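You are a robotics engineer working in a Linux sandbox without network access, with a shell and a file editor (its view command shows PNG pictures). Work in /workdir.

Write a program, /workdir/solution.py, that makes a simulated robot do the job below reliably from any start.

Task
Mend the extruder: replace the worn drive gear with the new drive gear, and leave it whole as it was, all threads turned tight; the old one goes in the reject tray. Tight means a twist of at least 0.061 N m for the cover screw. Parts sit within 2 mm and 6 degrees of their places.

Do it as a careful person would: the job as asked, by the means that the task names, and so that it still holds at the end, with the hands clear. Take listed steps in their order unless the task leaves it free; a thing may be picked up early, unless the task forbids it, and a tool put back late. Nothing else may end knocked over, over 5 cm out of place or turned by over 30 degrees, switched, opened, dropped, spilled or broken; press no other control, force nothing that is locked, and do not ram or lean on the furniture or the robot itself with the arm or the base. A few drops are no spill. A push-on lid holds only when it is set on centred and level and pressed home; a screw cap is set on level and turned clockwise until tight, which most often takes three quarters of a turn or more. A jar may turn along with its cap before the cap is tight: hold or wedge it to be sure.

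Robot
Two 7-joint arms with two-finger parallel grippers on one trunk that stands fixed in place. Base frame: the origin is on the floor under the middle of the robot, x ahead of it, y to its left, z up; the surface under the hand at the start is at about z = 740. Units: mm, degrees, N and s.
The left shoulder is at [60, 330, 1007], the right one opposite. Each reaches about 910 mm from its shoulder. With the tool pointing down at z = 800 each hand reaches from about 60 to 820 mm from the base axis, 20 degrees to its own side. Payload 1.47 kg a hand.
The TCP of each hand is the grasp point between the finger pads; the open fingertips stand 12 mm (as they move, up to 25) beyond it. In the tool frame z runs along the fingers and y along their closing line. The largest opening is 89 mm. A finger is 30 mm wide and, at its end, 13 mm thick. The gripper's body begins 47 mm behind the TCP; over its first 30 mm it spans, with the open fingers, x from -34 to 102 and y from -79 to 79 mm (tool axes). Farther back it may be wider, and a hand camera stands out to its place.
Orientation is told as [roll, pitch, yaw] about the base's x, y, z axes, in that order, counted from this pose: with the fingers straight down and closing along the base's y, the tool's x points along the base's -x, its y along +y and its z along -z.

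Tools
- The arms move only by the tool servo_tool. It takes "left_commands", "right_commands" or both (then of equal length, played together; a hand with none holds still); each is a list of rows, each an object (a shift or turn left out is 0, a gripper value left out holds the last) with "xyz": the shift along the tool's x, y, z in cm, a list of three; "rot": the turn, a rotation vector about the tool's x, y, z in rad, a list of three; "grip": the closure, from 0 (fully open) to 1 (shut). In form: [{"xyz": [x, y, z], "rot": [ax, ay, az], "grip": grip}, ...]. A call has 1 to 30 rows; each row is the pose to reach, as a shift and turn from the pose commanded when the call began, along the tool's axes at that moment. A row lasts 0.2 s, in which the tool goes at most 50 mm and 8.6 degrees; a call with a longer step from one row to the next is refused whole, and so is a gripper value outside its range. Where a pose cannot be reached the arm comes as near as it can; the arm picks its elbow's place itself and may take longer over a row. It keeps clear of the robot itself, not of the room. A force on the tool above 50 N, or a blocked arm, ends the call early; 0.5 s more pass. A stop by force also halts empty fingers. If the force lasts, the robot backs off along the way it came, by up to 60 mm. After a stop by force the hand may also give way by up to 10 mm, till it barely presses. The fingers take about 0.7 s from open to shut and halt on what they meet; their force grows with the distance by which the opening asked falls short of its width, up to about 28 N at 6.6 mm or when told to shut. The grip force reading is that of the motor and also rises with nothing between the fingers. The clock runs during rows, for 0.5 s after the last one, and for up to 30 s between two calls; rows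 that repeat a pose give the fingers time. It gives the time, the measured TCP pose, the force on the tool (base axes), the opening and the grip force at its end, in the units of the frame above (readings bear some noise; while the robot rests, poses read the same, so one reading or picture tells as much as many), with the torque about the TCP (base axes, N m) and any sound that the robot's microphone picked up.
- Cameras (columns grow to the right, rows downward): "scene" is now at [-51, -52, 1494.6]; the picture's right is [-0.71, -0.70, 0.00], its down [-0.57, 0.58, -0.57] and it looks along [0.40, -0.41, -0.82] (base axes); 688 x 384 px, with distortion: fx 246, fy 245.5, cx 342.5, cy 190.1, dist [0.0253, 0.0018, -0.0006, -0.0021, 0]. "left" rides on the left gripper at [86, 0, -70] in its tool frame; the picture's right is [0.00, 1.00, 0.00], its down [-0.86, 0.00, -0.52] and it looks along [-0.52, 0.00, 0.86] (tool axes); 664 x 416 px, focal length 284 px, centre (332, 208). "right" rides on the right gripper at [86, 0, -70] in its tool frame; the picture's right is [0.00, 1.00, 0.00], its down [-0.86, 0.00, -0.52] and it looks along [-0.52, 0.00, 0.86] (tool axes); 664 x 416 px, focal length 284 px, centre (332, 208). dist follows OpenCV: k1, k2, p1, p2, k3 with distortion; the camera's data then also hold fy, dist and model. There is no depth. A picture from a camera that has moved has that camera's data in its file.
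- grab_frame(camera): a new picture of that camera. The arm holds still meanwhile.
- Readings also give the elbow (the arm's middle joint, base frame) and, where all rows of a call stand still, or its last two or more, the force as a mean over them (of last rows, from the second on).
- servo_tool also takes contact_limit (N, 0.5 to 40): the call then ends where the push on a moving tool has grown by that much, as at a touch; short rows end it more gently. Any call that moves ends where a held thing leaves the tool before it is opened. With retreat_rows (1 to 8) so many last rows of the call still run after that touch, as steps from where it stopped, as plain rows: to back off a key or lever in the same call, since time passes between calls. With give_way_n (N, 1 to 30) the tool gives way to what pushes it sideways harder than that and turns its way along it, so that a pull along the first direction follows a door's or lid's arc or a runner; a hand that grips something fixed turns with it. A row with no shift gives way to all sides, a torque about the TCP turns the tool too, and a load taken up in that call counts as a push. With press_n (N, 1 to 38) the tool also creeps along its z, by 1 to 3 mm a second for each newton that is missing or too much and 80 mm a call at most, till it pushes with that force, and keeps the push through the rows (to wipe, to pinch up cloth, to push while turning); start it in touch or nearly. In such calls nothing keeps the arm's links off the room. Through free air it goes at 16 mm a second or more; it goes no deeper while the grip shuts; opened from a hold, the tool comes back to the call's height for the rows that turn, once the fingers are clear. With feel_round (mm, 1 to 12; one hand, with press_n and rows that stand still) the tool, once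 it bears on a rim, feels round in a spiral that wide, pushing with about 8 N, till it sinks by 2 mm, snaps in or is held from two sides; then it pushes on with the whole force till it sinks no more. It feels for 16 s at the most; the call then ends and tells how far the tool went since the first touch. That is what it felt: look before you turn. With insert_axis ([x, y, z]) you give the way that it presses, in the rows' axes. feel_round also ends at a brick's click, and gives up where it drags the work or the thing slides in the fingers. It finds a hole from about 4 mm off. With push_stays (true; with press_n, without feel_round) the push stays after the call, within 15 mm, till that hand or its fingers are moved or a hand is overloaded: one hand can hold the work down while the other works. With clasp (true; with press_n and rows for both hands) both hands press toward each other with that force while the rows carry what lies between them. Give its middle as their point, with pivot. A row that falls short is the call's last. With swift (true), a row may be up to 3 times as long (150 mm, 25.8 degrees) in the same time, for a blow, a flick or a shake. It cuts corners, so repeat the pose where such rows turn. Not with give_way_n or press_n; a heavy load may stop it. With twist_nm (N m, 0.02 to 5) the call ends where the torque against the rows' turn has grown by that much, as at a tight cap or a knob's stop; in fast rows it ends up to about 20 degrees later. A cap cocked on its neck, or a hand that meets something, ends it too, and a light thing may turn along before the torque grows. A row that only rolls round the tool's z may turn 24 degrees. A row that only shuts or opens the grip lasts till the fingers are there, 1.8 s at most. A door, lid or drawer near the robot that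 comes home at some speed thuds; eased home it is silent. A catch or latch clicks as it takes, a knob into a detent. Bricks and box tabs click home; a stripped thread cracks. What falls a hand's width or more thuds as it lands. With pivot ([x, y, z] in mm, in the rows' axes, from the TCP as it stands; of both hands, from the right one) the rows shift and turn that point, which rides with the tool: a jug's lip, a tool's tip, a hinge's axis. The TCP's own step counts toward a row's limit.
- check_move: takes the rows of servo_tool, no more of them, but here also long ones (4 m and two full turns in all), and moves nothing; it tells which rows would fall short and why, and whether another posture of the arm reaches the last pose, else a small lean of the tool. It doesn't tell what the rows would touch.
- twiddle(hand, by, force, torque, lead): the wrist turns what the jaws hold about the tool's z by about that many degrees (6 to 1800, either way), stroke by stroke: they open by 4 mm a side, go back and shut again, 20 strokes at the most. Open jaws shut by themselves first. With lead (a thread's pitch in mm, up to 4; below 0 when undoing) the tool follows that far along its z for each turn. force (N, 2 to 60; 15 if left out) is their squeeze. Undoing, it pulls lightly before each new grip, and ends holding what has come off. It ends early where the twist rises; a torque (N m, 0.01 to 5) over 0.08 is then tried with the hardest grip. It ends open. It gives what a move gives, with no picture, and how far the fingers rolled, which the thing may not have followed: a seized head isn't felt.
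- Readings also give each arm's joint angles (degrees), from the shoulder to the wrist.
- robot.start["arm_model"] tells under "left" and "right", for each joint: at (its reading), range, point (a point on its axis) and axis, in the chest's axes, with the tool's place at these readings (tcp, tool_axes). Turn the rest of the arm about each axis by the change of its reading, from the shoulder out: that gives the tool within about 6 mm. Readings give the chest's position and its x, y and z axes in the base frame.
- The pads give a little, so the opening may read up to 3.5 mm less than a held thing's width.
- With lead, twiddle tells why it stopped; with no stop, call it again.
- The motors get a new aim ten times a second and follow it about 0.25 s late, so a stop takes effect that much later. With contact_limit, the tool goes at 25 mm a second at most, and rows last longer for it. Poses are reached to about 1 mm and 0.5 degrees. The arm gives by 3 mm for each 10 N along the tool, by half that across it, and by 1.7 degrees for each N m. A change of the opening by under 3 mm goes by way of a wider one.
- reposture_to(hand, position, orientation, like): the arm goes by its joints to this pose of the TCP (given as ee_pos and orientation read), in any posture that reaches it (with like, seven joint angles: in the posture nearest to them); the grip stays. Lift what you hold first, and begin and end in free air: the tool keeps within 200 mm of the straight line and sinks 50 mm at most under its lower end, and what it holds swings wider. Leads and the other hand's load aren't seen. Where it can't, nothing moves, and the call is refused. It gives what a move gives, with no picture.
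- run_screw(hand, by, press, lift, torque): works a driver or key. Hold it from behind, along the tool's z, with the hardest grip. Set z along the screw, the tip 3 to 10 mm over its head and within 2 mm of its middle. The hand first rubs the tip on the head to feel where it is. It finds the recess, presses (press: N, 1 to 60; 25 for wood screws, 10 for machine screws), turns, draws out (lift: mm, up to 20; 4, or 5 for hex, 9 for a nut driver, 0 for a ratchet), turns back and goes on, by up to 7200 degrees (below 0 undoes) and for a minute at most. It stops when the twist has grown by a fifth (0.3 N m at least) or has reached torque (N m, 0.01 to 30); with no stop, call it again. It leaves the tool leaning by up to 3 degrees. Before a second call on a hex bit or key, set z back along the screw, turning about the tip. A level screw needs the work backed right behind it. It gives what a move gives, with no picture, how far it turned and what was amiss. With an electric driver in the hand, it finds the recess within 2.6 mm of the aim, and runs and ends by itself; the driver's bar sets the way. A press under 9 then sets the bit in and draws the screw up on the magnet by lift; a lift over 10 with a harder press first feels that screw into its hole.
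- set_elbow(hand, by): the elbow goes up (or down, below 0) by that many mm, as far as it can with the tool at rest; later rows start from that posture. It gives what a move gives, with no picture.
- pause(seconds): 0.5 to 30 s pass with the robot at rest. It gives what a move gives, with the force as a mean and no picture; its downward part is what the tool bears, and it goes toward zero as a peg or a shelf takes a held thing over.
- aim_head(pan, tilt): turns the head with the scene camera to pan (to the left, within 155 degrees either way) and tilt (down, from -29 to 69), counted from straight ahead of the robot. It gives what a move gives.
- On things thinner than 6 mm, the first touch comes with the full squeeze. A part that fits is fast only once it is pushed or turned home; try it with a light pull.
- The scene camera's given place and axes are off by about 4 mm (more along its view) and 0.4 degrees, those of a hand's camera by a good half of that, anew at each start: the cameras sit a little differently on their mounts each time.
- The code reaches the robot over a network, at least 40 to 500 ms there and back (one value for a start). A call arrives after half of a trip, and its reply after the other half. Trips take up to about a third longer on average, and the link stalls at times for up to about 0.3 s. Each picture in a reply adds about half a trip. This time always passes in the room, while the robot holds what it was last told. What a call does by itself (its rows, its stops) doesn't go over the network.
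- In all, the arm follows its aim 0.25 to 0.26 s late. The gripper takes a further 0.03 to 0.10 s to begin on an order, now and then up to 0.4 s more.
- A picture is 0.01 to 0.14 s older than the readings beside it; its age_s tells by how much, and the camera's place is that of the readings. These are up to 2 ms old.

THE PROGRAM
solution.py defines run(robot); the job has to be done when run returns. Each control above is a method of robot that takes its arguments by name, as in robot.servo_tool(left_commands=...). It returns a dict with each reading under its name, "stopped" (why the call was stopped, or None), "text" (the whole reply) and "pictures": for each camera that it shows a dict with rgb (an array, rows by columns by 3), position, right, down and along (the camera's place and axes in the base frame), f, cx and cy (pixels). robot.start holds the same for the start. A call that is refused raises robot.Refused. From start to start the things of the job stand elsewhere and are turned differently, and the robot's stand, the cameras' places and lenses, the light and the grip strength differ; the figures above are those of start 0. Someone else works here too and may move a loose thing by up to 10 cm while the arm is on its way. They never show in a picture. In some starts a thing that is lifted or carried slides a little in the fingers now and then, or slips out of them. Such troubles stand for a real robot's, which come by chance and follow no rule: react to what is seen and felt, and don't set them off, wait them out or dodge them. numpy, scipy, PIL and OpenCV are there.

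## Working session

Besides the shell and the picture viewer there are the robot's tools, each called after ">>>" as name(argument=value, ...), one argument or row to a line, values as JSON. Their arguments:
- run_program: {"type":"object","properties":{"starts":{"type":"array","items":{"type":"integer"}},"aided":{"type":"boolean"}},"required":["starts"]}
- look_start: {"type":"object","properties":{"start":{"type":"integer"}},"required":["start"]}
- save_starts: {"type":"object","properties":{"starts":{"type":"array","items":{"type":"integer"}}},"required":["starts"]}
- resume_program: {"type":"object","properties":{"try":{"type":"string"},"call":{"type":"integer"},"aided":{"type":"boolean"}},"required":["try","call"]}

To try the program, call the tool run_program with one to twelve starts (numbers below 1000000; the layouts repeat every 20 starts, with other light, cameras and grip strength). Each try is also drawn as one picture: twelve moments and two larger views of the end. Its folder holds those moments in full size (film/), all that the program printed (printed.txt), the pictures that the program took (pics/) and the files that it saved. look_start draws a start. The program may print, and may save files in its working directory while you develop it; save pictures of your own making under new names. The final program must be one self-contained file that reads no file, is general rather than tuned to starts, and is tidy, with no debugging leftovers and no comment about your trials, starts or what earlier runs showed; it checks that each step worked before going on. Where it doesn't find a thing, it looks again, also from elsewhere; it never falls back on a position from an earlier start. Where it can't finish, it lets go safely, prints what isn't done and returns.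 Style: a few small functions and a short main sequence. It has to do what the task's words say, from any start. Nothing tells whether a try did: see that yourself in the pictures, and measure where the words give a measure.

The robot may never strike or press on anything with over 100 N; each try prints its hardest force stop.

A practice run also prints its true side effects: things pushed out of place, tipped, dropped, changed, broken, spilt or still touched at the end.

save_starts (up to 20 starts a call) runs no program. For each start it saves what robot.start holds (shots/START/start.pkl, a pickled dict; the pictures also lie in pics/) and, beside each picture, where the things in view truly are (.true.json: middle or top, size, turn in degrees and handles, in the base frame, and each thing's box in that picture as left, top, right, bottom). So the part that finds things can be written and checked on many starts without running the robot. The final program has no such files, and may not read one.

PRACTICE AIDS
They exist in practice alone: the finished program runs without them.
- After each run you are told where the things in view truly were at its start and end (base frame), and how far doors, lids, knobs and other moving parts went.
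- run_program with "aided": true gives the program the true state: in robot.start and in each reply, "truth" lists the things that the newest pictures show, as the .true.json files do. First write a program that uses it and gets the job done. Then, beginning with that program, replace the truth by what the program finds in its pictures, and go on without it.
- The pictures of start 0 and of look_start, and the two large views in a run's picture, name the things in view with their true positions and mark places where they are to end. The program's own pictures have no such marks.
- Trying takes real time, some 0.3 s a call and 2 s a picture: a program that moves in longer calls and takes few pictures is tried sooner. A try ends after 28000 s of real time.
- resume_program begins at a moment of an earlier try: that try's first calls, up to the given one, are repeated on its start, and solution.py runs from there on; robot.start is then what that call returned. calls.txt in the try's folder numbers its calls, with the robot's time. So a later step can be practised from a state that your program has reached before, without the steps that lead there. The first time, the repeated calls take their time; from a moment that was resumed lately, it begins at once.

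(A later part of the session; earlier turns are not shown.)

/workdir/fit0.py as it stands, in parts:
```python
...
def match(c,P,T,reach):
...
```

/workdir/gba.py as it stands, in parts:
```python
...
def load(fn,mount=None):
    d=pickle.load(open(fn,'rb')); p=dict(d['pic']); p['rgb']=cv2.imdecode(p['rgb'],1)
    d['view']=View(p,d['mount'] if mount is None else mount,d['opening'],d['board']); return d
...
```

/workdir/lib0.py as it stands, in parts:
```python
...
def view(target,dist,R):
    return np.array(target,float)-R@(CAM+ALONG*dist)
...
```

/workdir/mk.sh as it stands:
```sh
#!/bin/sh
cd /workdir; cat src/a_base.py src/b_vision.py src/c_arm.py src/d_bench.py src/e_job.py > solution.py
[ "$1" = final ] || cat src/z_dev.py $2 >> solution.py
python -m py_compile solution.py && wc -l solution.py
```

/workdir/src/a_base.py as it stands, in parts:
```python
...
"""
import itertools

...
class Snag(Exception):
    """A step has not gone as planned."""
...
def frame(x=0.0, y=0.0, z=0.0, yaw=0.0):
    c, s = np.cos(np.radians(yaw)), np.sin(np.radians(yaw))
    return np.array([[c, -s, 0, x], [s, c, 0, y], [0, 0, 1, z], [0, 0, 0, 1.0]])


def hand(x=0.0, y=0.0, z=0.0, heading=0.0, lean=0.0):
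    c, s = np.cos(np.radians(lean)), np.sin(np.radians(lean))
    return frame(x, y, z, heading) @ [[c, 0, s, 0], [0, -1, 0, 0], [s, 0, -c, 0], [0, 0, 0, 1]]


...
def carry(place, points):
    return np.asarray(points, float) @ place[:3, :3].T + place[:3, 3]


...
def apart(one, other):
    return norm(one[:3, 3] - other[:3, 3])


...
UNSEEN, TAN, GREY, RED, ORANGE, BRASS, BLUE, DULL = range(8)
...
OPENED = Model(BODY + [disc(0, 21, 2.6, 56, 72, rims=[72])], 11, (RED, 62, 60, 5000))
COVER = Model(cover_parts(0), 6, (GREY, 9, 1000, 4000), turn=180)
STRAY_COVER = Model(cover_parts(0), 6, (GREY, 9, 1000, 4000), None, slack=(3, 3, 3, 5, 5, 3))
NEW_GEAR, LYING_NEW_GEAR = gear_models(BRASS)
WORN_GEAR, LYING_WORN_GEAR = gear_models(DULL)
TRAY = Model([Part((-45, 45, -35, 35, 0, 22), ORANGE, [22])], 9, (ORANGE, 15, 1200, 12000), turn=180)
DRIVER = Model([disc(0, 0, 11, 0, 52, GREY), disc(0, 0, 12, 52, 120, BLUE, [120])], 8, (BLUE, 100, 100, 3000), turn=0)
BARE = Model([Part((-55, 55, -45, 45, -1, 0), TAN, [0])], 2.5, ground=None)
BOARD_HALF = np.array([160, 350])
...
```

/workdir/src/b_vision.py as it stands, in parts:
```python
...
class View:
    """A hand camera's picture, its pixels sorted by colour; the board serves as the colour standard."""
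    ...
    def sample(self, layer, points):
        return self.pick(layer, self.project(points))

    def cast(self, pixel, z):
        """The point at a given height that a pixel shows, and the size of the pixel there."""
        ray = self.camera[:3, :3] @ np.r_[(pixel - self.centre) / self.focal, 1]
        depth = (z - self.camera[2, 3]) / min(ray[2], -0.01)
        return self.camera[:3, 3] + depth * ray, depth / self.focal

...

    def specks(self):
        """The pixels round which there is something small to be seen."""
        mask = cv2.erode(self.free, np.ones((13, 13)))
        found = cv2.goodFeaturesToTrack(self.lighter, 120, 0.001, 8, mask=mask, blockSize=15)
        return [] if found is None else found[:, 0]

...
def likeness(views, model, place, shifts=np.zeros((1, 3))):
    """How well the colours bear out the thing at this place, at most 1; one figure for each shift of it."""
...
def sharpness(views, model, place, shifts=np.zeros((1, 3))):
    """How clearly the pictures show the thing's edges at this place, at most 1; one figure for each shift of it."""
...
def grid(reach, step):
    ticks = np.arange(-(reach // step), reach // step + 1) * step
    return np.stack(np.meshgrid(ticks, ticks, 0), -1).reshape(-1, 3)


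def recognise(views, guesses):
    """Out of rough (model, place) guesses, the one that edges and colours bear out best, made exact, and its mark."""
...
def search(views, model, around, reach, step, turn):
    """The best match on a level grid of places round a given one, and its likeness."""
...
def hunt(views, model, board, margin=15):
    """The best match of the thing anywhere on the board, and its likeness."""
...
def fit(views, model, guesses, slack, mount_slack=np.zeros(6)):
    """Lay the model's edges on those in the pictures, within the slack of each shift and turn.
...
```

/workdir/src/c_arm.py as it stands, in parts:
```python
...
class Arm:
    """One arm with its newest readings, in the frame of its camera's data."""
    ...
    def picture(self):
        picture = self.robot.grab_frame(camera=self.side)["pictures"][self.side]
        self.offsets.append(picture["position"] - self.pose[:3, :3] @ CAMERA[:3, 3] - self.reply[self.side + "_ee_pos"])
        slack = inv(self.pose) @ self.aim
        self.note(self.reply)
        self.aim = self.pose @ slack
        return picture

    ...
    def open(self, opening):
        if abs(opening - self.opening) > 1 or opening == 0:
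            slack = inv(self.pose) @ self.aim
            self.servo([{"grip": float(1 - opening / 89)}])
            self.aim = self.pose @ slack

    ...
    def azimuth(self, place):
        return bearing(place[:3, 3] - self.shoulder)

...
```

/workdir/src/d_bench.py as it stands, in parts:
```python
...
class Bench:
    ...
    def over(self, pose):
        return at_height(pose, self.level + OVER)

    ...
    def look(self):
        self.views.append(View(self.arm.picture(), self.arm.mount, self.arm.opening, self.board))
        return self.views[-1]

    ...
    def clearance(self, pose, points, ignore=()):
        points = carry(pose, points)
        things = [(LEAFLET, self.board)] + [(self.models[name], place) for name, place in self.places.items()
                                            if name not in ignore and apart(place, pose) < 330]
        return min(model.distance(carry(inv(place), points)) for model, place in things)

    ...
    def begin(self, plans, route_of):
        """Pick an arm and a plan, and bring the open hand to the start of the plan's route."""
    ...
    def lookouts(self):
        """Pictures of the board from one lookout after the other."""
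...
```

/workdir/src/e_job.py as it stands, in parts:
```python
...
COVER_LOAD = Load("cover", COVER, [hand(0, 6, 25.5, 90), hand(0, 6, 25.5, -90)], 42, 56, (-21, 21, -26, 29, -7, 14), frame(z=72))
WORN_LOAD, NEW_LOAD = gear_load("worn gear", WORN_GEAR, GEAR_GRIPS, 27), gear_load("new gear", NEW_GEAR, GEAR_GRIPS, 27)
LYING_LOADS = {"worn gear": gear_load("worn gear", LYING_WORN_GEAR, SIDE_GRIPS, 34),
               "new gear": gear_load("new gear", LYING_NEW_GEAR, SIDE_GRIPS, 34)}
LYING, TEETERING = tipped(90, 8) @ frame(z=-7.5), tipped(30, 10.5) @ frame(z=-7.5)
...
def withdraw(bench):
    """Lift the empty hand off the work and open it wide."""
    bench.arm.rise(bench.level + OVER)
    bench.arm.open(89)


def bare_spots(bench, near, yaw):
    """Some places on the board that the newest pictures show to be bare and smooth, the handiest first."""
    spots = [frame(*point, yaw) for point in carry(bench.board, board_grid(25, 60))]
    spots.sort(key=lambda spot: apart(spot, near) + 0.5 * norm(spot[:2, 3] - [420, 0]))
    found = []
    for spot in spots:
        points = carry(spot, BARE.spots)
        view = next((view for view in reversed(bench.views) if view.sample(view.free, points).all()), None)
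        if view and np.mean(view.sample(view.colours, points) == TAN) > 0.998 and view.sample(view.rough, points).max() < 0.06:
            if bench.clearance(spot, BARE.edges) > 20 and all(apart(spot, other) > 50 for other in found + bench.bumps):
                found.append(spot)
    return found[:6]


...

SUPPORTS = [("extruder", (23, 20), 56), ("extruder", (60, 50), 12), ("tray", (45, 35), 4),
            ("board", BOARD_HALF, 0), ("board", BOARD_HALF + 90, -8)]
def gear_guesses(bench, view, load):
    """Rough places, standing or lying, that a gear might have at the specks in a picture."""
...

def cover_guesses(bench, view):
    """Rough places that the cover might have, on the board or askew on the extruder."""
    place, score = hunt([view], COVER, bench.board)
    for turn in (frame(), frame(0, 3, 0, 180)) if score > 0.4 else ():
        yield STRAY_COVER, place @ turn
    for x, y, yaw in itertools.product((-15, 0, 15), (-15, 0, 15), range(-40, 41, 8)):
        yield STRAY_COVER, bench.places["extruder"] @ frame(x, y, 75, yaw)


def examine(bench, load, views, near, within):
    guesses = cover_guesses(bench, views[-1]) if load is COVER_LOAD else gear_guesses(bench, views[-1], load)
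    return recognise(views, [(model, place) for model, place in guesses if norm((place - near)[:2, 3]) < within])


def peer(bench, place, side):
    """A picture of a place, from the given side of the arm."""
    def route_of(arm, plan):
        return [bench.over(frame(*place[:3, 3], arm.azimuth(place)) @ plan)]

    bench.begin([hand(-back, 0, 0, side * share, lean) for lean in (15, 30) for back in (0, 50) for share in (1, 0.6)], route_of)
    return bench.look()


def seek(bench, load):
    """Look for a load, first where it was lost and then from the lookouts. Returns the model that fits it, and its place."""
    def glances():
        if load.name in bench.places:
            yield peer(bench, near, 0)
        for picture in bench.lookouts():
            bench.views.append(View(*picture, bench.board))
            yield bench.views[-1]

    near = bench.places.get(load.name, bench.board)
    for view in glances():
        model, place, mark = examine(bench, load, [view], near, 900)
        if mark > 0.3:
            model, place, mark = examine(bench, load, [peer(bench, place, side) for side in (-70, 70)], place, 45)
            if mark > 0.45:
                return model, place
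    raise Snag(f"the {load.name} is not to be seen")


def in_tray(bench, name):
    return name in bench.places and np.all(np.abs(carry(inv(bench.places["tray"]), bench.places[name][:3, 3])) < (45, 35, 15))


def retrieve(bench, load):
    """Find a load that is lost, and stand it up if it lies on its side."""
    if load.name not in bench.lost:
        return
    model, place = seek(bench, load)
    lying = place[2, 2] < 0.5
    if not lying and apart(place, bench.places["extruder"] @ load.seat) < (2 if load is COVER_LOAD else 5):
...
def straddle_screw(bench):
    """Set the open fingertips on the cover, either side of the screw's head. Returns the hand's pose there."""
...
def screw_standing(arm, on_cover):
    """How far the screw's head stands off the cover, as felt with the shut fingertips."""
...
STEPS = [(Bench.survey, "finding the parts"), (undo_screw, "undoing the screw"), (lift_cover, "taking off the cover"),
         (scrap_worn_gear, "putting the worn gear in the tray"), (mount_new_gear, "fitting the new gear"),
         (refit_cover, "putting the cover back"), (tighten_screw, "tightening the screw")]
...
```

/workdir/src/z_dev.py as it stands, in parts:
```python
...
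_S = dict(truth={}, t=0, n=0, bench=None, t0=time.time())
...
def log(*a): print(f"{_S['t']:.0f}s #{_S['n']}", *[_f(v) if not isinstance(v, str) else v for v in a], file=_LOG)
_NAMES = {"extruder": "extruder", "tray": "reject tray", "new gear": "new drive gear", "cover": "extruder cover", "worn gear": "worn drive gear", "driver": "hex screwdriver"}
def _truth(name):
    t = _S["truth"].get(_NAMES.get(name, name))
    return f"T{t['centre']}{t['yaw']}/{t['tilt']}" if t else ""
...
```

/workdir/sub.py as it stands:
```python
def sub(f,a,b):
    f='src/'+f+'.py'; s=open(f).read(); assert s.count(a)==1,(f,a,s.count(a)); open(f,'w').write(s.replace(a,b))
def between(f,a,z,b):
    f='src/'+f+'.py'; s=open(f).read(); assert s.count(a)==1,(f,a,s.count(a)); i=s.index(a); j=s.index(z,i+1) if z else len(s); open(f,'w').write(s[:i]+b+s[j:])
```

```bash
cd /workdir && cat runs/027_start19/printed.txt | head -20 | cut -c1-300; python - <<'EOF'
import pickle,glob
f=sorted(glob.glob('runs/029_start21/*peer.pkl'))[-1]
d=pickle.load(open(f,'rb')); print(d.keys())
for k in ('worn drive gear','new drive gear','extruder cover','cover screw'): print(d['truth'].get(k))
import collections
for f in sorted(glob.glob('runs/02[3-7]*/*.pkl')):
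    try: d=pickle.load(open(f,'rb'))
    except Exception: continue
    T=d.get('truth') or d.get('all') or {}
    if isinstance(T,dict):
        for k in ('worn drive gear','new drive gear'):
            if k in T and T[k].get('tilt',0)>40: print(f,T[k]); break
EOF
```

```text
t: 22.1
left_ee_pos: [330.0, 319.9, 1085.2]
left_orientation: [-0.2, 0.0, 170.1]
left_contact_force: [0.3, 0.2, 0.1]
left_mean force: [0.22, 0.16, -0.03]
left_moment: [0.0, 0.01, 0.0]
left_width: 88.9
left_finger_force: 0.0
left_joint angles: [0.9, -40.5, 0.9, 132.1, 0.4, 88.4, -8.3]
left_elbow: [-88.0, 332.8, 1264.2]
right_ee_pos: [408.1, 34.0, 1081.7]
right_orientation: [-0.1, 0.1, -133.2]
right_contact_force: [-0.5, 0.0, -0.5]
right_mean force: [-0.62, -0.42, 0.06]
right_moment: [-0.02, 0.01, -0.03]
right_width: 88.7
right_finger_force: 0.0
right_joint angles: [37.3, 5.0, 9.5, 92.3, -0.7, 82.7, 0.0]
right_elbow: [116.6, -276.6, 1291.8]
right joints allow a turn about the tool's z of: [170.0, -170.0]
dict_keys(['pic', 'side', 'pose', 'opening', 'mount', 'board', 'places', 'mounted', 'grip', 'load', 'truth', 'stack'])
{'name': 'worn drive gear', 'centre': [449.0, 125.0, 813.0], 'size': [16.0, 16.0, 15.0], 'yaw': -106.0, 'tilt': 0, 'foot_top_z': [806.0, 821.0]}
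{'name': 'new drive gear', 'centre': [371.0, 27.0, 755.0], 'size': [16.0, 16.0, 15.0], 'yaw': 11.0, 'tilt': 0, 'foot_top_z': [748.0, 763.0]}
{'name': 'extruder cover', 'centre': [461.0, 330.0, 752.0], 'size': [42.0, 55.0, 9.0], 'yaw': -104.0, 'tilt': 0, 'foot_top_z': [748.0, 757.0]}
{'name': 'cover screw', 'centre': [479.0, 325.0, 759.0], 'size': [8.0, 8.0, 21.0], 'yaw': 4.0, 'tilt': 10, 'foot_top_z': [747.0, 770.0]}Traceback (most recent call last):
  File "<stdin>", line 9, in <module>
AttributeError: 'list' object has no attribute 'get'
```

```bash
cd /workdir && cat > ed.py <<'EOF'
from sub import *
between('b_vision','def recognise(','def search(','''def recognise(views, guesses):
    """Out of rough (model, place) guesses, the one that edges and colours bear out best, made exact, and its mark."""
    shifts, rough, exact = grid(7.5, 1.5), [], []
    for model, place in guesses:
        if likeness(views, model, place, shifts[::7]).max() > 0.4:
            marks = sharpness(views, model, place, shifts) * likeness(views, model, place, shifts)
            rough.append((marks.max(), model, frame(*shifts[marks.argmax()]) @ place))
    for _, model, place in sorted(rough, key=lambda match: -match[0])[:20]:
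        place, _, support = fit(views, model, [place] * len(views), model.slack)
        exact.append((model, place, support * (sharpness(views, model, place) * likeness(views, model, place))[0]))
    return max(exact, key=lambda match: match[2], default=(None, None, 0.0))


''')
EOF
cat sub.py; python ed.py; grep -n -A3 "^def search\|^def recognise" src/b_vision.py | head -20
cat > u3.py <<'EOF'
exec(open('gba.py').read().split("if __name__")[0])
exec(open('src/c_arm.py').read()+open('src/d_bench.py').read()+open('src/e_job.py').read())
class B: pass
def bench(d):
    b=B(); b.places=d['places']; b.board=d['board']; b.level=b.board[2,3]; b.mounted=d['mounted']; b.models={'extruder':OPENED,'tray':TRAY,'driver':DRIVER,'cover':COVER,'new gear':NEW_GEAR,'worn gear':WORN_GEAR}; return b
def one(fn):
    d=load(fn); b=bench(d); T=np.array(d['truth']['worn drive gear']['centre']); t=time.time()
    G=list(gear_guesses(b,d['view'],WORN_LOAD)); o=fn[5:22]
    for sel in (lambda p:norm(p[:2,3]-T[:2])<25, lambda p:norm(p[:2,3]-T[:2])>=25):
        m,P,mark=recognise([d['view']],[g for g in G if sel(g[1])])
        o+=f" | {mark:.2f} "+(f"{'up' if m is WORN_GEAR else 'ly'} {carry(P,[0,0,7.5]).round()} b{carry(inv(b.board),P[:3,3])[:2].round()}" if m else '')
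    return o+f' {time.time()-t:.0f}s'
if __name__=='__main__':
    from multiprocessing import Pool
    fs=sorted(glob.glob('runs/028_*/*peer.pkl'))[::3]+sorted(glob.glob('runs/028_start1[348]/1*lookouts.pkl'))[:8]
    for o in Pool(2).map(one,fs[:26]): print(o)
EOF
python u3.py
```

```text
def sub(f,a,b):
    f='src/'+f+'.py'; s=open(f).read(); assert s.count(a)==1,(f,a,s.count(a)); open(f,'w').write(s.replace(a,b))
def between(f,a,z,b):
    f='src/'+f+'.py'; s=open(f).read(); assert s.count(a)==1,(f,a,s.count(a)); i=s.index(a); j=s.index(z,i+1) if z else len(s); open(f,'w').write(s[:i]+b+s[j:])
151:def recognise(views, guesses):
152-    """Out of rough (model, place) guesses, the one that edges and colours bear out best, made exact, and its mark."""
153-    shifts, rough, exact = grid(7.5, 1.5), [], []
154-    for model, place in guesses:
--
164:def search(views, model, around, reach, step, turn):
165-    """The best match on a level grid of places round a given one, and its likeness."""
166-    shifts = grid(reach, step)
167-    turn_step = np.degrees(step / model.parts[0].box[1:4:2].max()) * 1.3
028_start13/103_p | 0.70 up [568. -69. 759.] b[  72. -206.] | 0.55 up [520.  25. 755.] b[  22. -113.] 7s
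028_start13/117_p | 0.00  | 0.59 ly [513. 190. 768.] b[12. 45.] 5s
028_start13/142_p | 0.00  | 0.47 ly [280. 260. 748.] b[-216.  115.] 4s
028_start13/156_p | 0.00  | 0.63 ly [256. 171. 748.] b[-239.   23.] 4s
028_start13/184_p | 0.00  | 0.46 ly [347. 392. 756.] b[-151.  250.] 4s
028_start13/210_p | 0.00  | 0.71 ly [522.  25. 756.] b[  18. -117.] 5s
028_start13/236_p | 0.00  | 0.58 ly [294. 132. 748.] b[-214.  -11.] 5s
028_start14/121_p | 0.73 up [ 271. -127.  759.] b[-116.  -17.] | 0.67 ly [ 192. -398.  747.] b[-193. -288.] 7s
028_start14/133_p | 0.71 up [ 271. -127.  759.] b[-116.  -16.] | 0.53 up [ 419. -219.  755.] b[  30. -112.] 7s
028_start14/145_p | 0.74 up [ 271. -127.  759.] b[-116.  -16.] | 0.63 up [ 420. -221.  755.] b[  31. -113.] 9s
028_start14/157_p | 0.73 up [ 271. -127.  759.] b[-115.  -17.] | 0.68 ly [235. 139. 755.] b[-153.  249.] 7s
028_start14/170_p | 0.73 up [ 271. -127.  759.] b[-115.  -17.] | 0.87 ly [232. 177. 755.] b[-155.  288.] 7s
028_start18/108_p | 0.73 up [ 538. -142.  760.] b[  77. -200.] | 0.77 up [483. -55. 756.] b[  26. -111.] 6s
028_start18/120_p | 0.60 up [ 538. -142.  760.] b[  77. -200.] | 0.79 ly [668.   2. 748.] b[206. -61.] 4s
028_start18/149_p | 0.00  | 0.66 ly [235. 153. 748.] b[-210.  102.] 6s
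028_start18/166_p | 0.00  | 0.54 up [486. -52. 755.] b[  29. -108.] 7s
028_start18/181_p | 0.00  | 0.60 ly [687. 260. 748.] b[237. 193.] 3s
028_start18/193_p | 0.00  | 0.68 ly [671. 154. 748.] b[216.  91.] 4s
028_start18/205_p | 0.00  | 0.63 ly [680. 296. 748.] b[231. 233.] 4s
028_start13/114_l | 0.55 up [570. -71. 759.] b[  74. -207.] | 0.64 ly [523.  22. 756.] b[  19. -119.] 6s
028_start13/149_l | 0.56 up [570. -70. 759.] b[  74. -207.] | 0.60 up [523.  20. 755.] b[  26. -117.] 6s
028_start18/152_l | 0.43 up [ 541. -145.  759.] b[  80. -202.] | 0.69 ly [481.  57. 768.] b[21.  1.] 6s
028_start18/163_l | 0.71 up [ 539. -142.  759.] b[  79. -199.] | 0.65 up [485. -54. 755.] b[  28. -109.] 6s
028_start18/173_l | 0.67 up [ 540. -142.  759.] b[  79. -200.] | 0.64 ly [696. -65. 748.] b[ 237. -137.] 4s
```

```bash
cd /workdir && cat > u4.py <<'EOF'
exec(open('u3.py').read().split("def one")[0])
def one(fs):
    ds=[load(f) for f in fs]; d=ds[-1]; b=bench(d); T=np.array(d['truth']['worn drive gear']['centre']); t=time.time(); V=[x['view'] for x in ds]
    G=list(gear_guesses(b,d['view'],WORN_LOAD)); o=fs[0][5:22]
    on=lambda p:np.all(np.abs(carry(inv(b.board),p[:3,3])[:2])<BOARD_HALF)
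    for sel in (lambda p:norm(p[:2,3]-T[:2])<25, lambda p:norm(p[:2,3]-T[:2])>=25 and on(p), lambda p:not on(p)):
        m,P,mark=recognise(V,[g for g in G if sel(g[1])])
        o+=f" | {mark:.2f} "+(f"{'up' if m is WORN_GEAR else 'ly'} z{carry(P,[0,0,7.5])[2]:.0f} b{carry(inv(b.board),P[:3,3])[:2].round()}" if m else '')
    return o+f' {time.time()-t:.0f}s'
if __name__=='__main__':
    from multiprocessing import Pool
    fs=sorted(glob.glob('runs/028_*/*peer.pkl'))+sorted(glob.glob('runs/029_start21/*peer.pkl')); n=lambda f:int(f.split('/')[-1][:3])
    pairs=[(a,b) for a,b in zip(fs,fs[1:]) if 0<n(b)-n(a)<=5]
    for o in Pool(2).map(one,pairs[::2][:28]): print(o)
EOF
python u4.py
```

```text
028_start13/103_p | 0.00  | 0.28 ly z756 b[ -76. -195.] | 0.16 ly z748 b[-216. -141.] 5s
028_start13/117_p | 0.00  | 0.29 ly z756 b[-63. -50.] | 0.24 ly z748 b[-168.  212.] 9s
028_start13/142_p | 0.00  | 0.29 ly z756 b[-48. -57.] | 0.31 ly z756 b[-165.  231.] 9s
028_start13/176_p | 0.00  | 0.33 ly z748 b[-154.  245.] | 0.37 ly z756 b[-173.  305.] 8s
028_start13/202_p | 0.00  | 0.57 ly z756 b[-150.  280.] | 0.56 ly z756 b[-164.  279.] 8s
028_start13/228_p | 0.00  | 0.25 up z755 b[-155.  227.] | 0.24 ly z748 b[-249.  107.] 6s
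028_start14/113_p | 0.70 up z759 b[-116.  -16.] | 0.46 ly z755 b[  28. -118.] | 0.17 ly z747 b[-181.  140.] 14s
028_start14/121_p | 0.64 up z759 b[-116.  -17.] | 0.38 ly z755 b[-155.  232.] | 0.33 ly z747 b[-180.    9.] 13s
028_start14/129_p | 0.74 up z759 b[-116.  -16.] | 0.43 up z755 b[  31. -112.] | 0.21 ly z747 b[-167.   12.] 16s
028_start14/137_p | 0.66 up z759 b[-116.  -16.] | 0.36 ly z755 b[  26. -117.] | 0.21 ly z747 b[-176.  219.] 14s
028_start14/145_p | 0.64 up z759 b[-116.  -17.] | 0.42 ly z755 b[-154.  298.] | 0.23 ly z747 b[-153.    9.] 12s
028_start14/153_p | 0.69 up z759 b[-116.  -17.] | 0.31 ly z755 b[-159.  163.] | 0.28 ly z747 b[-179.  139.] 17s
028_start14/162_p | 0.57 up z759 b[-116.  -17.] | 0.23 ly z759 b[-146.   10.] | 0.28 ly z747 b[-178.  226.] 18s
028_start18/100_p | 0.68 up z760 b[  77. -200.] | 0.30 ly z756 b[ -82. -284.] | 0.07 ly z756 b[ 167. -136.] 15s
028_start18/108_p | 0.70 up z760 b[  77. -200.] | 0.39 ly z756 b[  24. -118.] | 0.52 ly z748 b[ 201. -127.] 16s
028_start18/116_p | 0.60 up z760 b[  77. -200.] | 0.48 up z756 b[  23. -111.] | 0.52 ly z748 b[219. -63.] 12s
028_start18/145_p | 0.00  | 0.31 ly z768 b[-21.  20.] | 0.17 ly z748 b[-210.  102.] 16s
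028_start18/166_p | 0.00 up z759 b[  77. -200.] | 0.32 ly z756 b[ -80. -287.] | 0.12 ly z748 b[-223.  -57.] 14s
028_start18/181_p | 0.00  | 0.16 ly z748 b[145. 122.] | 0.31 ly z748 b[231. 227.] 7s
028_start18/189_p | 0.00  | 0.24 ly z756 b[28. 41.] | 0.54 ly z748 b[213.  61.] 12s
028_start18/197_p | 0.00  | 0.19 ly z748 b[145.  64.] | 0.41 ly z748 b[215.  84.] 11s
028_start18/211_p | 0.69 up z759 b[  77. -200.] | 0.42 ly z756 b[ 113. -208.] | 0.27 ly z748 b[ 203. -128.] 16s
029_start21/109_p | 0.44 up z811 b[15. 30.] | 0.39 up z755 b[  29. -116.] | 0.15 ly z748 b[215. 113.] 18s
```

```bash
cd /workdir && cat > ed.py <<'EOF'
from sub import *
between('b_vision','def recognise(','def search(','''def recognise(views, guesses, admit):
    """Out of rough (model, place) guesses, the admitted one that edges and colours bear out best, and its mark."""
    shifts, rough, exact = grid(7.5, 1.5), [], []
    for model, place in guesses:
        if likeness(views, model, place, shifts[::7]).max() > 0.4:
            marks = sharpness(views, model, place, shifts) * likeness(views, model, place, shifts)
            rough.append((marks.max(), model, frame(*shifts[marks.argmax()]) @ place))
    admitted = (match[1:] for match in sorted(rough, key=lambda match: -match[0]) if admit(*match[1:]))
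    for model, place in itertools.islice(admitted, 20):
        place, _, support = fit(views, model, [place] * len(views), (2, 2, 2, *model.slack[3:]))
        if admit(model, place):
            exact.append((model, place, support * (sharpness(views, model, place) * likeness(views, model, place))[0]))
    return max(exact, key=lambda match: match[2], default=(None, None, 0.0))


''')
sub('b_vision','''    def specks(self):''','''    def bare(self, points):
        """Whether there is nothing but the smooth board at these points."""
        return np.mean(self.sample(self.colours, points) == TAN) > 0.998 and self.sample(self.rough, points).max() < 0.06

    def specks(self):''')
sub('e_job','''        if view and np.mean(view.sample(view.colours, points) == TAN) > 0.998 and view.sample(view.rough, points).max() < 0.06:
            if bench.clearance(spot, BARE.edges) > 20 and all(apart(spot, other) > 50 for other in found + bench.bumps):
                found.append(spot)
''','''        if view and view.bare(points) and bench.clearance(spot, BARE.edges) > 20:
            found += [spot] * all(apart(spot, other) > 50 for other in found + bench.bumps)
''')
between('e_job','SUPPORTS = ','def cover_guesses','''SUPPORTS = [("extruder", (23, 29), 56), ("extruder", (60, 50), 12), ("tray", (45, 35), 4), ("board", BOARD_HALF, 0)]


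def support_under(bench, place_at):
    """The name of the surface that a thing rests on, and the place on it; takes the thing's place for any height."""
    for name, half, height in SUPPORTS:
        point = place_at(bench.level + height)
        if np.all(np.abs(carry(inv(bench.places.get(name, bench.board)), point)[:2]) < half):
            return name, frame(*point[:2], bench.level + height)
    return "table", frame(*place_at(bench.level - 8)[:2], bench.level - 8)


def gear_guesses(bench, view, load):
    """Rough places, standing or lying, that a gear might have at the specks in a picture."""
    for pixel in view.specks():
        _, foot = support_under(bench, lambda z: view.cast(pixel, z + 11)[0])
        yield load.model, foot
        yield from ((LYING_LOADS[load.name].model, foot @ frame(yaw=yaw) @ LYING) for yaw in range(0, 180, 20))


''')
between('e_job','def examine(','def peer(','''def examine(bench, load, views, near, within):
    """The best match of a load near a place. On the board, a dull gear can only be where the board was once bare."""
    def admit(model, place):
        points = carry(place, model.spots)
        if load is not WORN_LOAD or support_under(bench, lambda z: points.mean(0))[0] in ("extruder", "tray"):
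            return True
        return any(view.bare(points) for view in bench.views)

    guesses = cover_guesses(bench, views[-1]) if load is COVER_LOAD else gear_guesses(bench, views[-1], load)
    return recognise(views, [(model, place) for model, place in guesses if norm((place - near)[:2, 3]) < within], admit)


''')
EOF
python ed.py; cat > fault.py <<'EOF'


# ---- practice: let go of loads on purpose
_F = dict(rng=None, done=set(), plan=None, count=0)
FAULT_LIFT = 0.5
def _drop(bench):
    arm = bench.arm; _F["plan"] = None
    log("FAULT", bench.load.name, arm.pose @ inv(bench.grip))
    arm.open(bench.load.width + 7); arm.open(0)
_pick = pick_up
def pick_up(bench, load, pose, grip):
    if _F["rng"] is None: _F["rng"] = np.random.default_rng(int(abs(bench.board[:2, 3].sum() + bench.level) * 1e4))
    key = (load.name, load.name in bench.mounted and "new gear" not in bench.mounted) if load is COVER_LOAD else load.name
    _F["plan"] = None
    if key not in _F["done"]:
        _F["done"].add(key); r = _F["rng"]
        _F["plan"] = ("lift", r.uniform(14, 22)) if r.random() < FAULT_LIFT else ("haul", r.uniform(25, 170))
        _F["count"] = 0
    _pick(bench, load, pose, grip)
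_glide = Arm.glide
def _fglide(arm, goal, step, **k):
    b = _S["bench"]
    if _F["plan"] and b.holding and "contact_limit" not in k:
        left = _F["plan"][1] - _F["count"]; d = apart(arm.aim, goal); _F["count"] += d
        if d >= left:
            _glide(arm, between(arm.aim, goal, max(left, 0) / d), step); _drop(b)
            return "the held thing left the tool"
    return _glide(arm, goal, step, **k)
Arm.glide = _fglide
_seek = seek
def seek(bench, load):
    try: model, place = _seek(bench, load)
    except Snag: model = None
    t = _S["truth"][_NAMES[load.name]]; T = frame(*t["centre"], t["yaw"])
    if model and norm(carry(place, model.parts[0].box.reshape(3, 2).mean(1)) - T[:3, 3]) < 3.5:
        log("SEEK ok", place, _truth(load.name)); return model, place
    log("SEEK WRONG", place if model else None, _truth(load.name)); _S["wrong"] = _S.get("wrong", 0) + 1
    views = [peer(bench, T, side) for side in (-70, 70)]
    t = _S["truth"][_NAMES[load.name]]; T = frame(*t["centre"], t["yaw"])
    if load is COVER_LOAD: guesses = [(STRAY_COVER, T @ frame(0, -1.5, -4.5))]
    elif t["tilt"] < 20 or t["tilt"] > 160: guesses = [(load.model, T @ frame(z=-7.5))]
    else: guesses = [(LYING_LOADS[load.name].model, T @ frame(z=-8, yaw=yaw) @ LYING) for yaw in range(0, 180, 20)]
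    model, place, mark = recognise(views, guesses, lambda *a: True)
    log("ORACLE", place, mark, _truth(load.name))
    if not model: raise Snag("oracle")
    return model, place
def tighten_screw(bench):
    on_cover = straddle_screw(bench); log("standing", screw_standing(bench.arm, on_cover), _truth("cover screw"), _truth("new gear")); withdraw(bench)
STEPS[-1] = (tighten_screw, "t")
EOF
./mk.sh dev fault.py; cat > u4.py <<'EOF'
exec(open('u3.py').read().split("def one")[0])
def one(fs):
    ds=[load(f) for f in fs]; d=ds[-1]; b=bench(d); T=np.array(d['truth']['worn drive gear']['centre']); t=time.time(); V=[x['view'] for x in ds]
    b.views=[]
    for f in sorted(glob.glob(fs[0].rsplit('/',1)[0]+'/*.pkl')):
        if f<fs[0]:
            e=pickle.load(open(f,'rb')); p=dict(e['pic']); p['rgb']=cv2.imdecode(p['rgb'],1); b.views.append(View(p,e['mount'],e['opening'],b.board))
    o=fs[0][5:22]; gg=gear_guesses
    for W in (V[-1:],V):
      for sel in (lambda p:norm(p[:2,3]-T[:2])<25, lambda p:norm(p[:2,3]-T[:2])>=25):
        globals()['gear_guesses']=lambda *a:[g for g in gg(*a) if sel(g[1])]
        m,P,mark=examine(b,WORN_LOAD,W,b.board,900)
        o+=f" | {mark:.2f} "+(f"{'up' if m is WORN_GEAR else 'ly'} z{carry(P,[0,0,7.5])[2]:.0f} b{carry(inv(b.board),P[:3,3])[:2].round()}" if m else '')
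    globals()['gear_guesses']=gg
    return o+f' {time.time()-t:.0f}s'
if __name__=='__main__':
    from multiprocessing import Pool
    fs=sorted(glob.glob('runs/028_*/*peer.pkl'))+sorted(glob.glob('runs/029_start21/*peer.pkl')); n=lambda f:int(f.split('/')[-1][:3])
    pairs=[(a,b) for a,b in zip(fs,fs[1:]) if 0<n(b)-n(a)<=5]
    for o in Pool(2).map(one,pairs[::4]+pairs[-1:]): print(o)
EOF
python u4.py
```

```text
1439 solution.py
028_start13/103_p | 0.00  | 0.61 ly z756 b[ -45. -203.] | 0.00  | 0.13 ly z748 b[-203. -147.] 32s
028_start13/142_p | 0.00  | 0.62 ly z748 b[-272.  -30.] | 0.00  | 0.25 ly z753 b[-28. -63.] 27s
028_start13/202_p | 0.00  | 0.39 ly z768 b[15. 92.] | 0.00  | 0.31 ly z750 b[-262.   61.] 32s
028_start14/113_p | 0.72 up z759 b[-116.  -17.] | 0.48 ly z768 b[44. 19.] | 0.71 up z759 b[-116.  -17.] | 0.22 ly z765 b[38. 20.] 27s
028_start14/129_p | 0.71 up z759 b[-116.  -16.] | 0.50 ly z768 b[-2. 29.] | 0.74 up z758 b[-116.  -16.] | 0.40 ly z755 b[-6. 29.] 22s
028_start14/145_p | 0.67 up z758 b[-116.  -17.] | 0.51 ly z811 b[69. 15.] | 0.64 up z759 b[-116.  -17.] | 0.26 ly z756 b[ 75. 239.] 22s
028_start14/162_p | 0.75 up z759 b[-116.  -17.] | 0.69 ly z811 b[16. 62.] | 0.61 up z759 b[-116.  -17.] | 0.22 ly z768 b[35. 19.] 26s
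028_start18/108_p | 0.68 up z759 b[  77. -200.] | 0.41 ly z768 b[-26. -17.] | 0.68 up z759 b[  77. -200.] | 0.29 ly z755 b[ -66. -300.] 22s
028_start18/145_p | 0.00  | 0.67 ly z749 b[-210.  102.] | 0.00  | 0.32 ly z769 b[-21.  21.] 21s
028_start18/181_p | 0.00  | 0.48 ly z748 b[254.  31.] | 0.00  | 0.24 ly z749 b[228.  42.] 23s
028_start18/197_p | 0.00  | 0.36 ly z748 b[348. 151.] | 0.00  | 0.16 ly z746 b[269. 102.] 21s
029_start21/109_p | 0.68 up z812 b[15. 30.] | 0.42 ly z756 b[ -69. -235.] | 0.64 up z813 b[15. 30.] | 0.23 ly z770 b[-24.  19.] 20s
029_start21/109_p | 0.68 up z812 b[15. 30.] | 0.42 ly z756 b[ -69. -235.] | 0.64 up z813 b[15. 30.] | 0.23 ly z770 b[-24.  19.] 19s
```

```bash
cd /workdir && cat > ed.py <<'EOF'
from sub import *
between('e_job','def examine(','def in_tray(','''def peer(bench, place, side):
    """A picture of a place, from the given side of the arm."""
    def route_of(arm, plan):
        return [bench.over(frame(*place[:3, 3], arm.azimuth(place)) @ plan)]

    bench.begin([hand(-back, 0, 0, side * share, lean) for lean in (15, 30) for back in (0, 50) for share in (1, 0.6)], route_of)
    return bench.look()


def examine(bench, load, near):
    """The best match of a load round a place, seen from two sides: the model that fits it, its place and its mark."""
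    def admit(model, place):
        """On the board, the dull gear can only be where the board was once bare."""
        points = carry(place, model.spots)
        if load is not WORN_LOAD or support_under(bench, lambda z: points.mean(0))[0] in ("extruder", "tray"):
            return True
        return any(view.bare(points) for view in bench.views)

    views = [peer(bench, near, side) for side in (-70, 70)]
    guesses = [guess for view in views for guess in (cover_guesses if load is COVER_LOAD else gear_guesses)(bench, view, load)]
    return recognise(views, [(model, place) for model, place in guesses if norm((place - near)[:2, 3]) < 170], admit)


def seek(bench, load):
    """Look for a load, first where it was lost and then all over the board. Returns the model that fits it, and its place."""
    near = bench.places.get(load.name, bench.board)
    sweep = [bench.board @ frame(x, y) for x in (-85, 85) for y in range(-280, 281, 140)]
    for spot in [near] + sorted(sweep, key=lambda spot: apart(spot, near)):
        with contextlib.suppress(Snag):
            model, place, mark = examine(bench, load, spot)
            if mark > 0.3 and (mark < 0.55 or norm((place - spot)[:2, 3]) > 60):
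                model, place, mark = examine(bench, load, place)
            if mark > 0.45:
                return model, place
    raise Snag(f"the {load.name} is not to be seen")


''')
sub('e_job','def cover_guesses(bench, view):','def cover_guesses(bench, view, load):')
sub('e_job','hunt([view], COVER, bench.board)','hunt([view], load.model, bench.board)')
sub('a_base','import itertools','import contextlib\nimport itertools')
EOF
python ed.py; python - <<'EOF'
s=open('fault.py').read()
s=s.replace("    try: model, place = _seek(bench, load)\n","    _F['looks'] = 0\n    try: model, place = _seek(bench, load)\n").replace("except Snag: model = None","except (Snag, KeyError): model = None")
s=s.replace("_seek = seek\n","_seek = seek\n_ex = examine\ndef examine(*a):\n    _F['looks'] += 1\n    if _F['looks'] > 4: raise KeyError\n    return _ex(*a)\n")
open('fault.py','w').write(s)
EOF
./mk.sh dev fault.py
```

```text
1443 solution.py
```

>>> run_program(
  starts=[31,32,33,35,36,37,38,40,41,44,45,49],
  aided=true,
)

```text
start 31: the program ran to its end; ended at 777 s after 287 calls; force stops 0; side effects: none; picture: runs/030_start31/film.png
truly, at the start (base frame, mm): extruder middle [503.0, 29.0, 786.0], turned -39.0 degrees; extruder cover middle [504.0, 31.0, 824.0], turned -39.0 degrees; new drive gear middle [400.0, 52.0, 755.0], turned 56.0 degrees; cover screw middle [516.0, 46.0, 823.0], turned -39.0 degrees; reject top [533.0, -180.0, 752.0], turned -91.0 degrees; hex screwdriver middle [393.0, -168.0, 809.0], turned -91.0 degrees; reject tray middle [533.0, -180.0, 759.0], turned -91.0 degrees; extruder kit board middle [456.0, 21.0, 770.0], turned -91.0 degrees
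truly, at the end (base frame, mm): extruder middle [503.0, 30.0, 786.0], turned -40.0 degrees; extruder cover middle [441.0, 46.0, 764.0], turned -48.0 degrees; new drive gear middle [503.0, 30.0, 812.0], turned 76.0 degrees; cover screw middle [456.0, 59.0, 770.0], turned 115.0 degrees; worn drive gear middle [534.0, -181.0, 759.0], turned -157.0 degrees; reject top [532.0, -180.0, 752.0], turned -91.0 degrees; extruder kit board middle [456.0, 21.0, 770.0], turned -91.0 degrees; hex screwdriver middle [393.0, -168.0, 809.0], turned -91.0 degrees; reject tray middle [532.0, -180.0, 759.0], turned -91.0 degrees; extruder leaflet middle [769.0, 69.0, 873.0], turned -95.0 degrees
Not done (no arm has a clear way there): putting the cover back; t
snags 9

start 32: the simulator could not run this start; take another

start 33: the program ran to its end; ended at 906 s after 268 calls; force stops 0; side effects: none; picture: runs/030_start33/film.png
truly, at the start (base frame, mm): extruder middle [519.0, 207.0, 786.0], turned -101.0 degrees; extruder cover middle [521.0, 207.0, 824.0], turned -101.0 degrees; new drive gear middle [382.0, 348.0, 755.0], turned -143.0 degrees; cover screw middle [540.0, 203.0, 823.0], turned -101.0 degrees; reject top [569.0, -68.0, 752.0], turned -92.0 degrees; hex screwdriver middle [429.0, -54.0, 809.0], turned -92.0 degrees; reject tray middle [569.0, -68.0, 759.0], turned -92.0 degrees; extruder kit board middle [494.0, 134.0, 770.0], turned -92.0 degrees; extruder leaflet middle [799.0, -23.0, 873.0], turned -93.0 degrees
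truly, at the end (base frame, mm): extruder middle [520.0, 207.0, 786.0], turned -101.0 degrees; extruder cover middle [492.0, 137.0, 760.0], turned -101.0 degrees; new drive gear middle [520.0, 207.0, 812.0], turned 23.0 degrees; cover screw middle [512.0, 132.0, 758.0], turned 58.0 degrees; worn drive gear middle [569.0, -69.0, 759.0], turned -80.0 degrees; reject top [569.0, -68.0, 752.0], turned -92.0 degrees; extruder kit board middle [494.0, 134.0, 770.0], turned -92.0 degrees; hex screwdriver middle [429.0, -54.0, 809.0], turned -92.0 degrees; reject tray middle [569.0, -68.0, 759.0], turned -92.0 degrees; extruder leaflet middle [799.0, -23.0, 873.0], turned -93.0 degrees
Not done (no arm has a clear way there): putting the cover back; t
snags 11

start 35: the program ran to its end; ended at 1273 s after 325 calls; force stops 0; side effects: none; picture: runs/030_start35/film.png
truly, at the start (base frame, mm): extruder middle [467.0, 70.0, 786.0], turned -65.0 degrees; extruder cover middle [468.0, 70.0, 824.0], turned -65.0 degrees; new drive gear middle [462.0, -67.0, 755.0], turned 133.0 degrees; cover screw middle [486.0, 79.0, 823.0], turned -65.0 degrees; reject top [380.0, -77.0, 752.0], turned -125.0 degrees; hex screwdriver middle [382.0, -212.0, 809.0], turned -89.0 degrees; reject tray middle [380.0, -77.0, 759.0], turned -125.0 degrees; extruder kit board middle [438.0, -21.0, 770.0], turned -89.0 degrees; extruder leaflet middle [777.0, -48.0, 873.0], turned -98.0 degrees
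truly, at the end (base frame, mm): extruder middle [468.0, 70.0, 786.0], turned -65.0 degrees; extruder cover middle [496.0, -212.0, 752.0], turned -64.0 degrees; new drive gear middle [462.0, -67.0, 755.0], turned 133.0 degrees; cover screw middle [514.0, -203.0, 758.0], turned -60.0 degrees; worn drive gear middle [476.0, 61.0, 812.0], turned -171.0 degrees; reject top [380.0, -77.0, 752.0], turned -125.0 degrees; extruder kit board middle [438.0, -21.0, 770.0], turned -89.0 degrees; reject tray middle [380.0, -77.0, 759.0], turned -125.0 degrees; hex screwdriver middle [382.0, -212.0, 809.0], turned -89.0 degrees; extruder leaflet middle [777.0, -48.0, 873.0], turned -98.0 degrees
Not done (no arm has a clear way there): putting the worn gear in the tray; fitting the new gear; putting the cover back; t
snags 8

start 36: the program ran to its end; ended at 475 s after 163 calls; force stops 0; side effects: none; picture: runs/030_start36/film.png
truly, at the start (base frame, mm): extruder middle [548.0, -15.0, 786.0], turned -139.0 degrees; extruder cover middle [549.0, -16.0, 824.0], turned -139.0 degrees; new drive gear middle [409.0, 66.0, 755.0], turned -66.0 degrees; cover screw middle [562.0, -31.0, 823.0], turned -139.0 degrees; reject top [442.0, -199.0, 752.0], turned -83.0 degrees; hex screwdriver middle [430.0, -291.0, 809.0], turned -92.0 degrees; reject tray middle [442.0, -199.0, 759.0], turned -83.0 degrees; extruder kit board middle [497.0, -103.0, 770.0], turned -92.0 degrees
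truly, at the end (base frame, mm): extruder middle [583.0, -57.0, 786.0], turned -140.0 degrees; extruder cover middle [584.0, -58.0, 824.0], turned -139.0 degrees; new drive gear middle [409.0, 66.0, 755.0], turned -66.0 degrees; cover screw middle [597.0, -73.0, 828.0], turned 17.0 degrees; reject top [442.0, -199.0, 752.0], turned -83.0 degrees; extruder kit board middle [497.0, -103.0, 770.0], turned -92.0 degrees; reject tray middle [442.0, -199.0, 759.0], turned -83.0 degrees; extruder leaflet middle [834.0, -144.0, 873.0], turned -85.0 degrees; hex screwdriver middle [430.0, -291.0, 809.0], turned -92.0 degrees
Not done (the cover does not come off): taking off the cover; putting the worn gear in the tray; fitting the new gear; putting the cover back; t
snags 6

start 37: the program ran to its end; ended at 517 s after 176 calls; force stops 0; side effects: none; picture: runs/030_start37/film.png
truly, at the start (base frame, mm): extruder middle [466.0, 107.0, 786.0], turned -76.0 degrees; extruder cover middle [467.0, 107.0, 824.0], turned -76.0 degrees; new drive gear middle [446.0, 259.0, 755.0], turned -109.0 degrees; cover screw middle [486.0, 112.0, 823.0], turned -76.0 degrees; reject top [401.0, -42.0, 752.0], turned 78.0 degrees; hex screwdriver middle [372.0, -158.0, 809.0], turned -91.0 degrees; reject tray middle [401.0, -42.0, 759.0], turned 78.0 degrees; extruder kit board middle [434.0, 31.0, 770.0], turned -91.0 degrees
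truly, at the end (base frame, mm): extruder middle [519.0, 126.0, 786.0], turned -76.0 degrees; extruder cover middle [520.0, 128.0, 824.0], turned -77.0 degrees; new drive gear middle [446.0, 259.0, 755.0], turned -109.0 degrees; cover screw middle [539.0, 132.0, 828.0], turned -52.0 degrees; reject top [401.0, -42.0, 752.0], turned 78.0 degrees; extruder kit board middle [434.0, 31.0, 770.0], turned -91.0 degrees; reject tray middle [401.0, -42.0, 759.0], turned 78.0 degrees; hex screwdriver middle [372.0, -158.0, 809.0], turned -91.0 degrees; extruder leaflet middle [757.0, -165.0, 873.0], turned -84.0 degrees
Not done (the cover does not come off): taking off the cover; putting the worn gear in the tray; fitting the new gear; putting the cover back; t
snags 6

start 38: the simulator could not run this start; take another

start 40: the simulator could not run this start; take another

start 41: the simulator could not run this start; take another

start 44: the program ran to its end; ended at 1482 s after 377 calls; force stops 0; side effects: none; picture: runs/030_start44/film.png
truly, at the start (base frame, mm): extruder middle [462.0, 119.0, 786.0], turned -133.0 degrees; extruder cover middle [463.0, 118.0, 824.0], turned -133.0 degrees; new drive gear middle [337.0, 152.0, 755.0], turned -93.0 degrees; cover screw middle [477.0, 104.0, 823.0], turned -133.0 degrees; reject top [473.0, -112.0, 752.0], turned -93.0 degrees; hex screwdriver middle [333.0, -96.0, 809.0], turned -93.0 degrees; reject tray middle [473.0, -112.0, 759.0], turned -93.0 degrees; extruder kit board middle [402.0, 91.0, 770.0], turned -93.0 degrees; extruder leaflet middle [730.0, 111.0, 873.0], turned -88.0 degrees
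truly, at the end (base frame, mm): extruder middle [462.0, 116.0, 786.0], turned -136.0 degrees; extruder cover middle [322.0, 39.0, 752.0], turned -133.0 degrees; new drive gear middle [337.0, 152.0, 755.0], turned -93.0 degrees; cover screw middle [337.0, 24.0, 759.0], turned 47.0 degrees; worn drive gear middle [460.0, 117.0, 822.0], turned -139.0 degrees; reject top [473.0, -112.0, 752.0], turned -93.0 degrees; extruder kit board middle [402.0, 91.0, 770.0], turned -93.0 degrees; hex screwdriver middle [333.0, -96.0, 809.0], turned -93.0 degrees; reject tray middle [473.0, -112.0, 759.0], turned -93.0 degrees; extruder leaflet middle [730.0, 111.0, 873.0], turned -88.0 degrees
Not done (no arm has a clear way there): putting the worn gear in the tray; fitting the new gear; putting the cover back; t
snags 8

start 45: the simulator could not run this start; take another

start 49: the program ran to its end; ended at 738 s after 280 calls; force stops 0; side effects: none; picture: runs/030_start49/film.png
truly, at the start (base frame, mm): extruder middle [536.0, 47.0, 786.0], turned -72.0 degrees; extruder cover middle [537.0, 48.0, 824.0], turned -72.0 degrees; new drive gear middle [464.0, 336.0, 755.0], turned -10.0 degrees; cover screw middle [556.0, 54.0, 823.0], turned -72.0 degrees; reject top [640.0, -109.0, 752.0], turned -90.0 degrees; hex screwdriver middle [500.0, -99.0, 809.0], turned -90.0 degrees; extruder kit board middle [560.0, 91.0, 770.0], turned -90.0 degrees; reject tray middle [640.0, -109.0, 759.0], turned -90.0 degrees
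truly, at the end (base frame, mm): extruder middle [535.0, 48.0, 786.0], turned -72.0 degrees; extruder cover middle [507.0, 124.0, 759.0], turned -74.0 degrees; new drive gear middle [535.0, 48.0, 812.0], turned -149.0 degrees; cover screw middle [525.0, 129.0, 758.0], turned -68.0 degrees; worn drive gear middle [640.0, -111.0, 759.0], turned 57.0 degrees; reject top [640.0, -109.0, 752.0], turned -90.0 degrees; extruder kit board middle [560.0, 91.0, 770.0], turned -90.0 degrees; hex screwdriver middle [500.0, -99.0, 809.0], turned -90.0 degrees; reject tray middle [640.0, -109.0, 759.0], turned -90.0 degrees; extruder leaflet middle [874.0, 76.0, 873.0], turned -96.0 degrees
Not done (no arm has a clear way there): putting the cover back; t
snags 9
```

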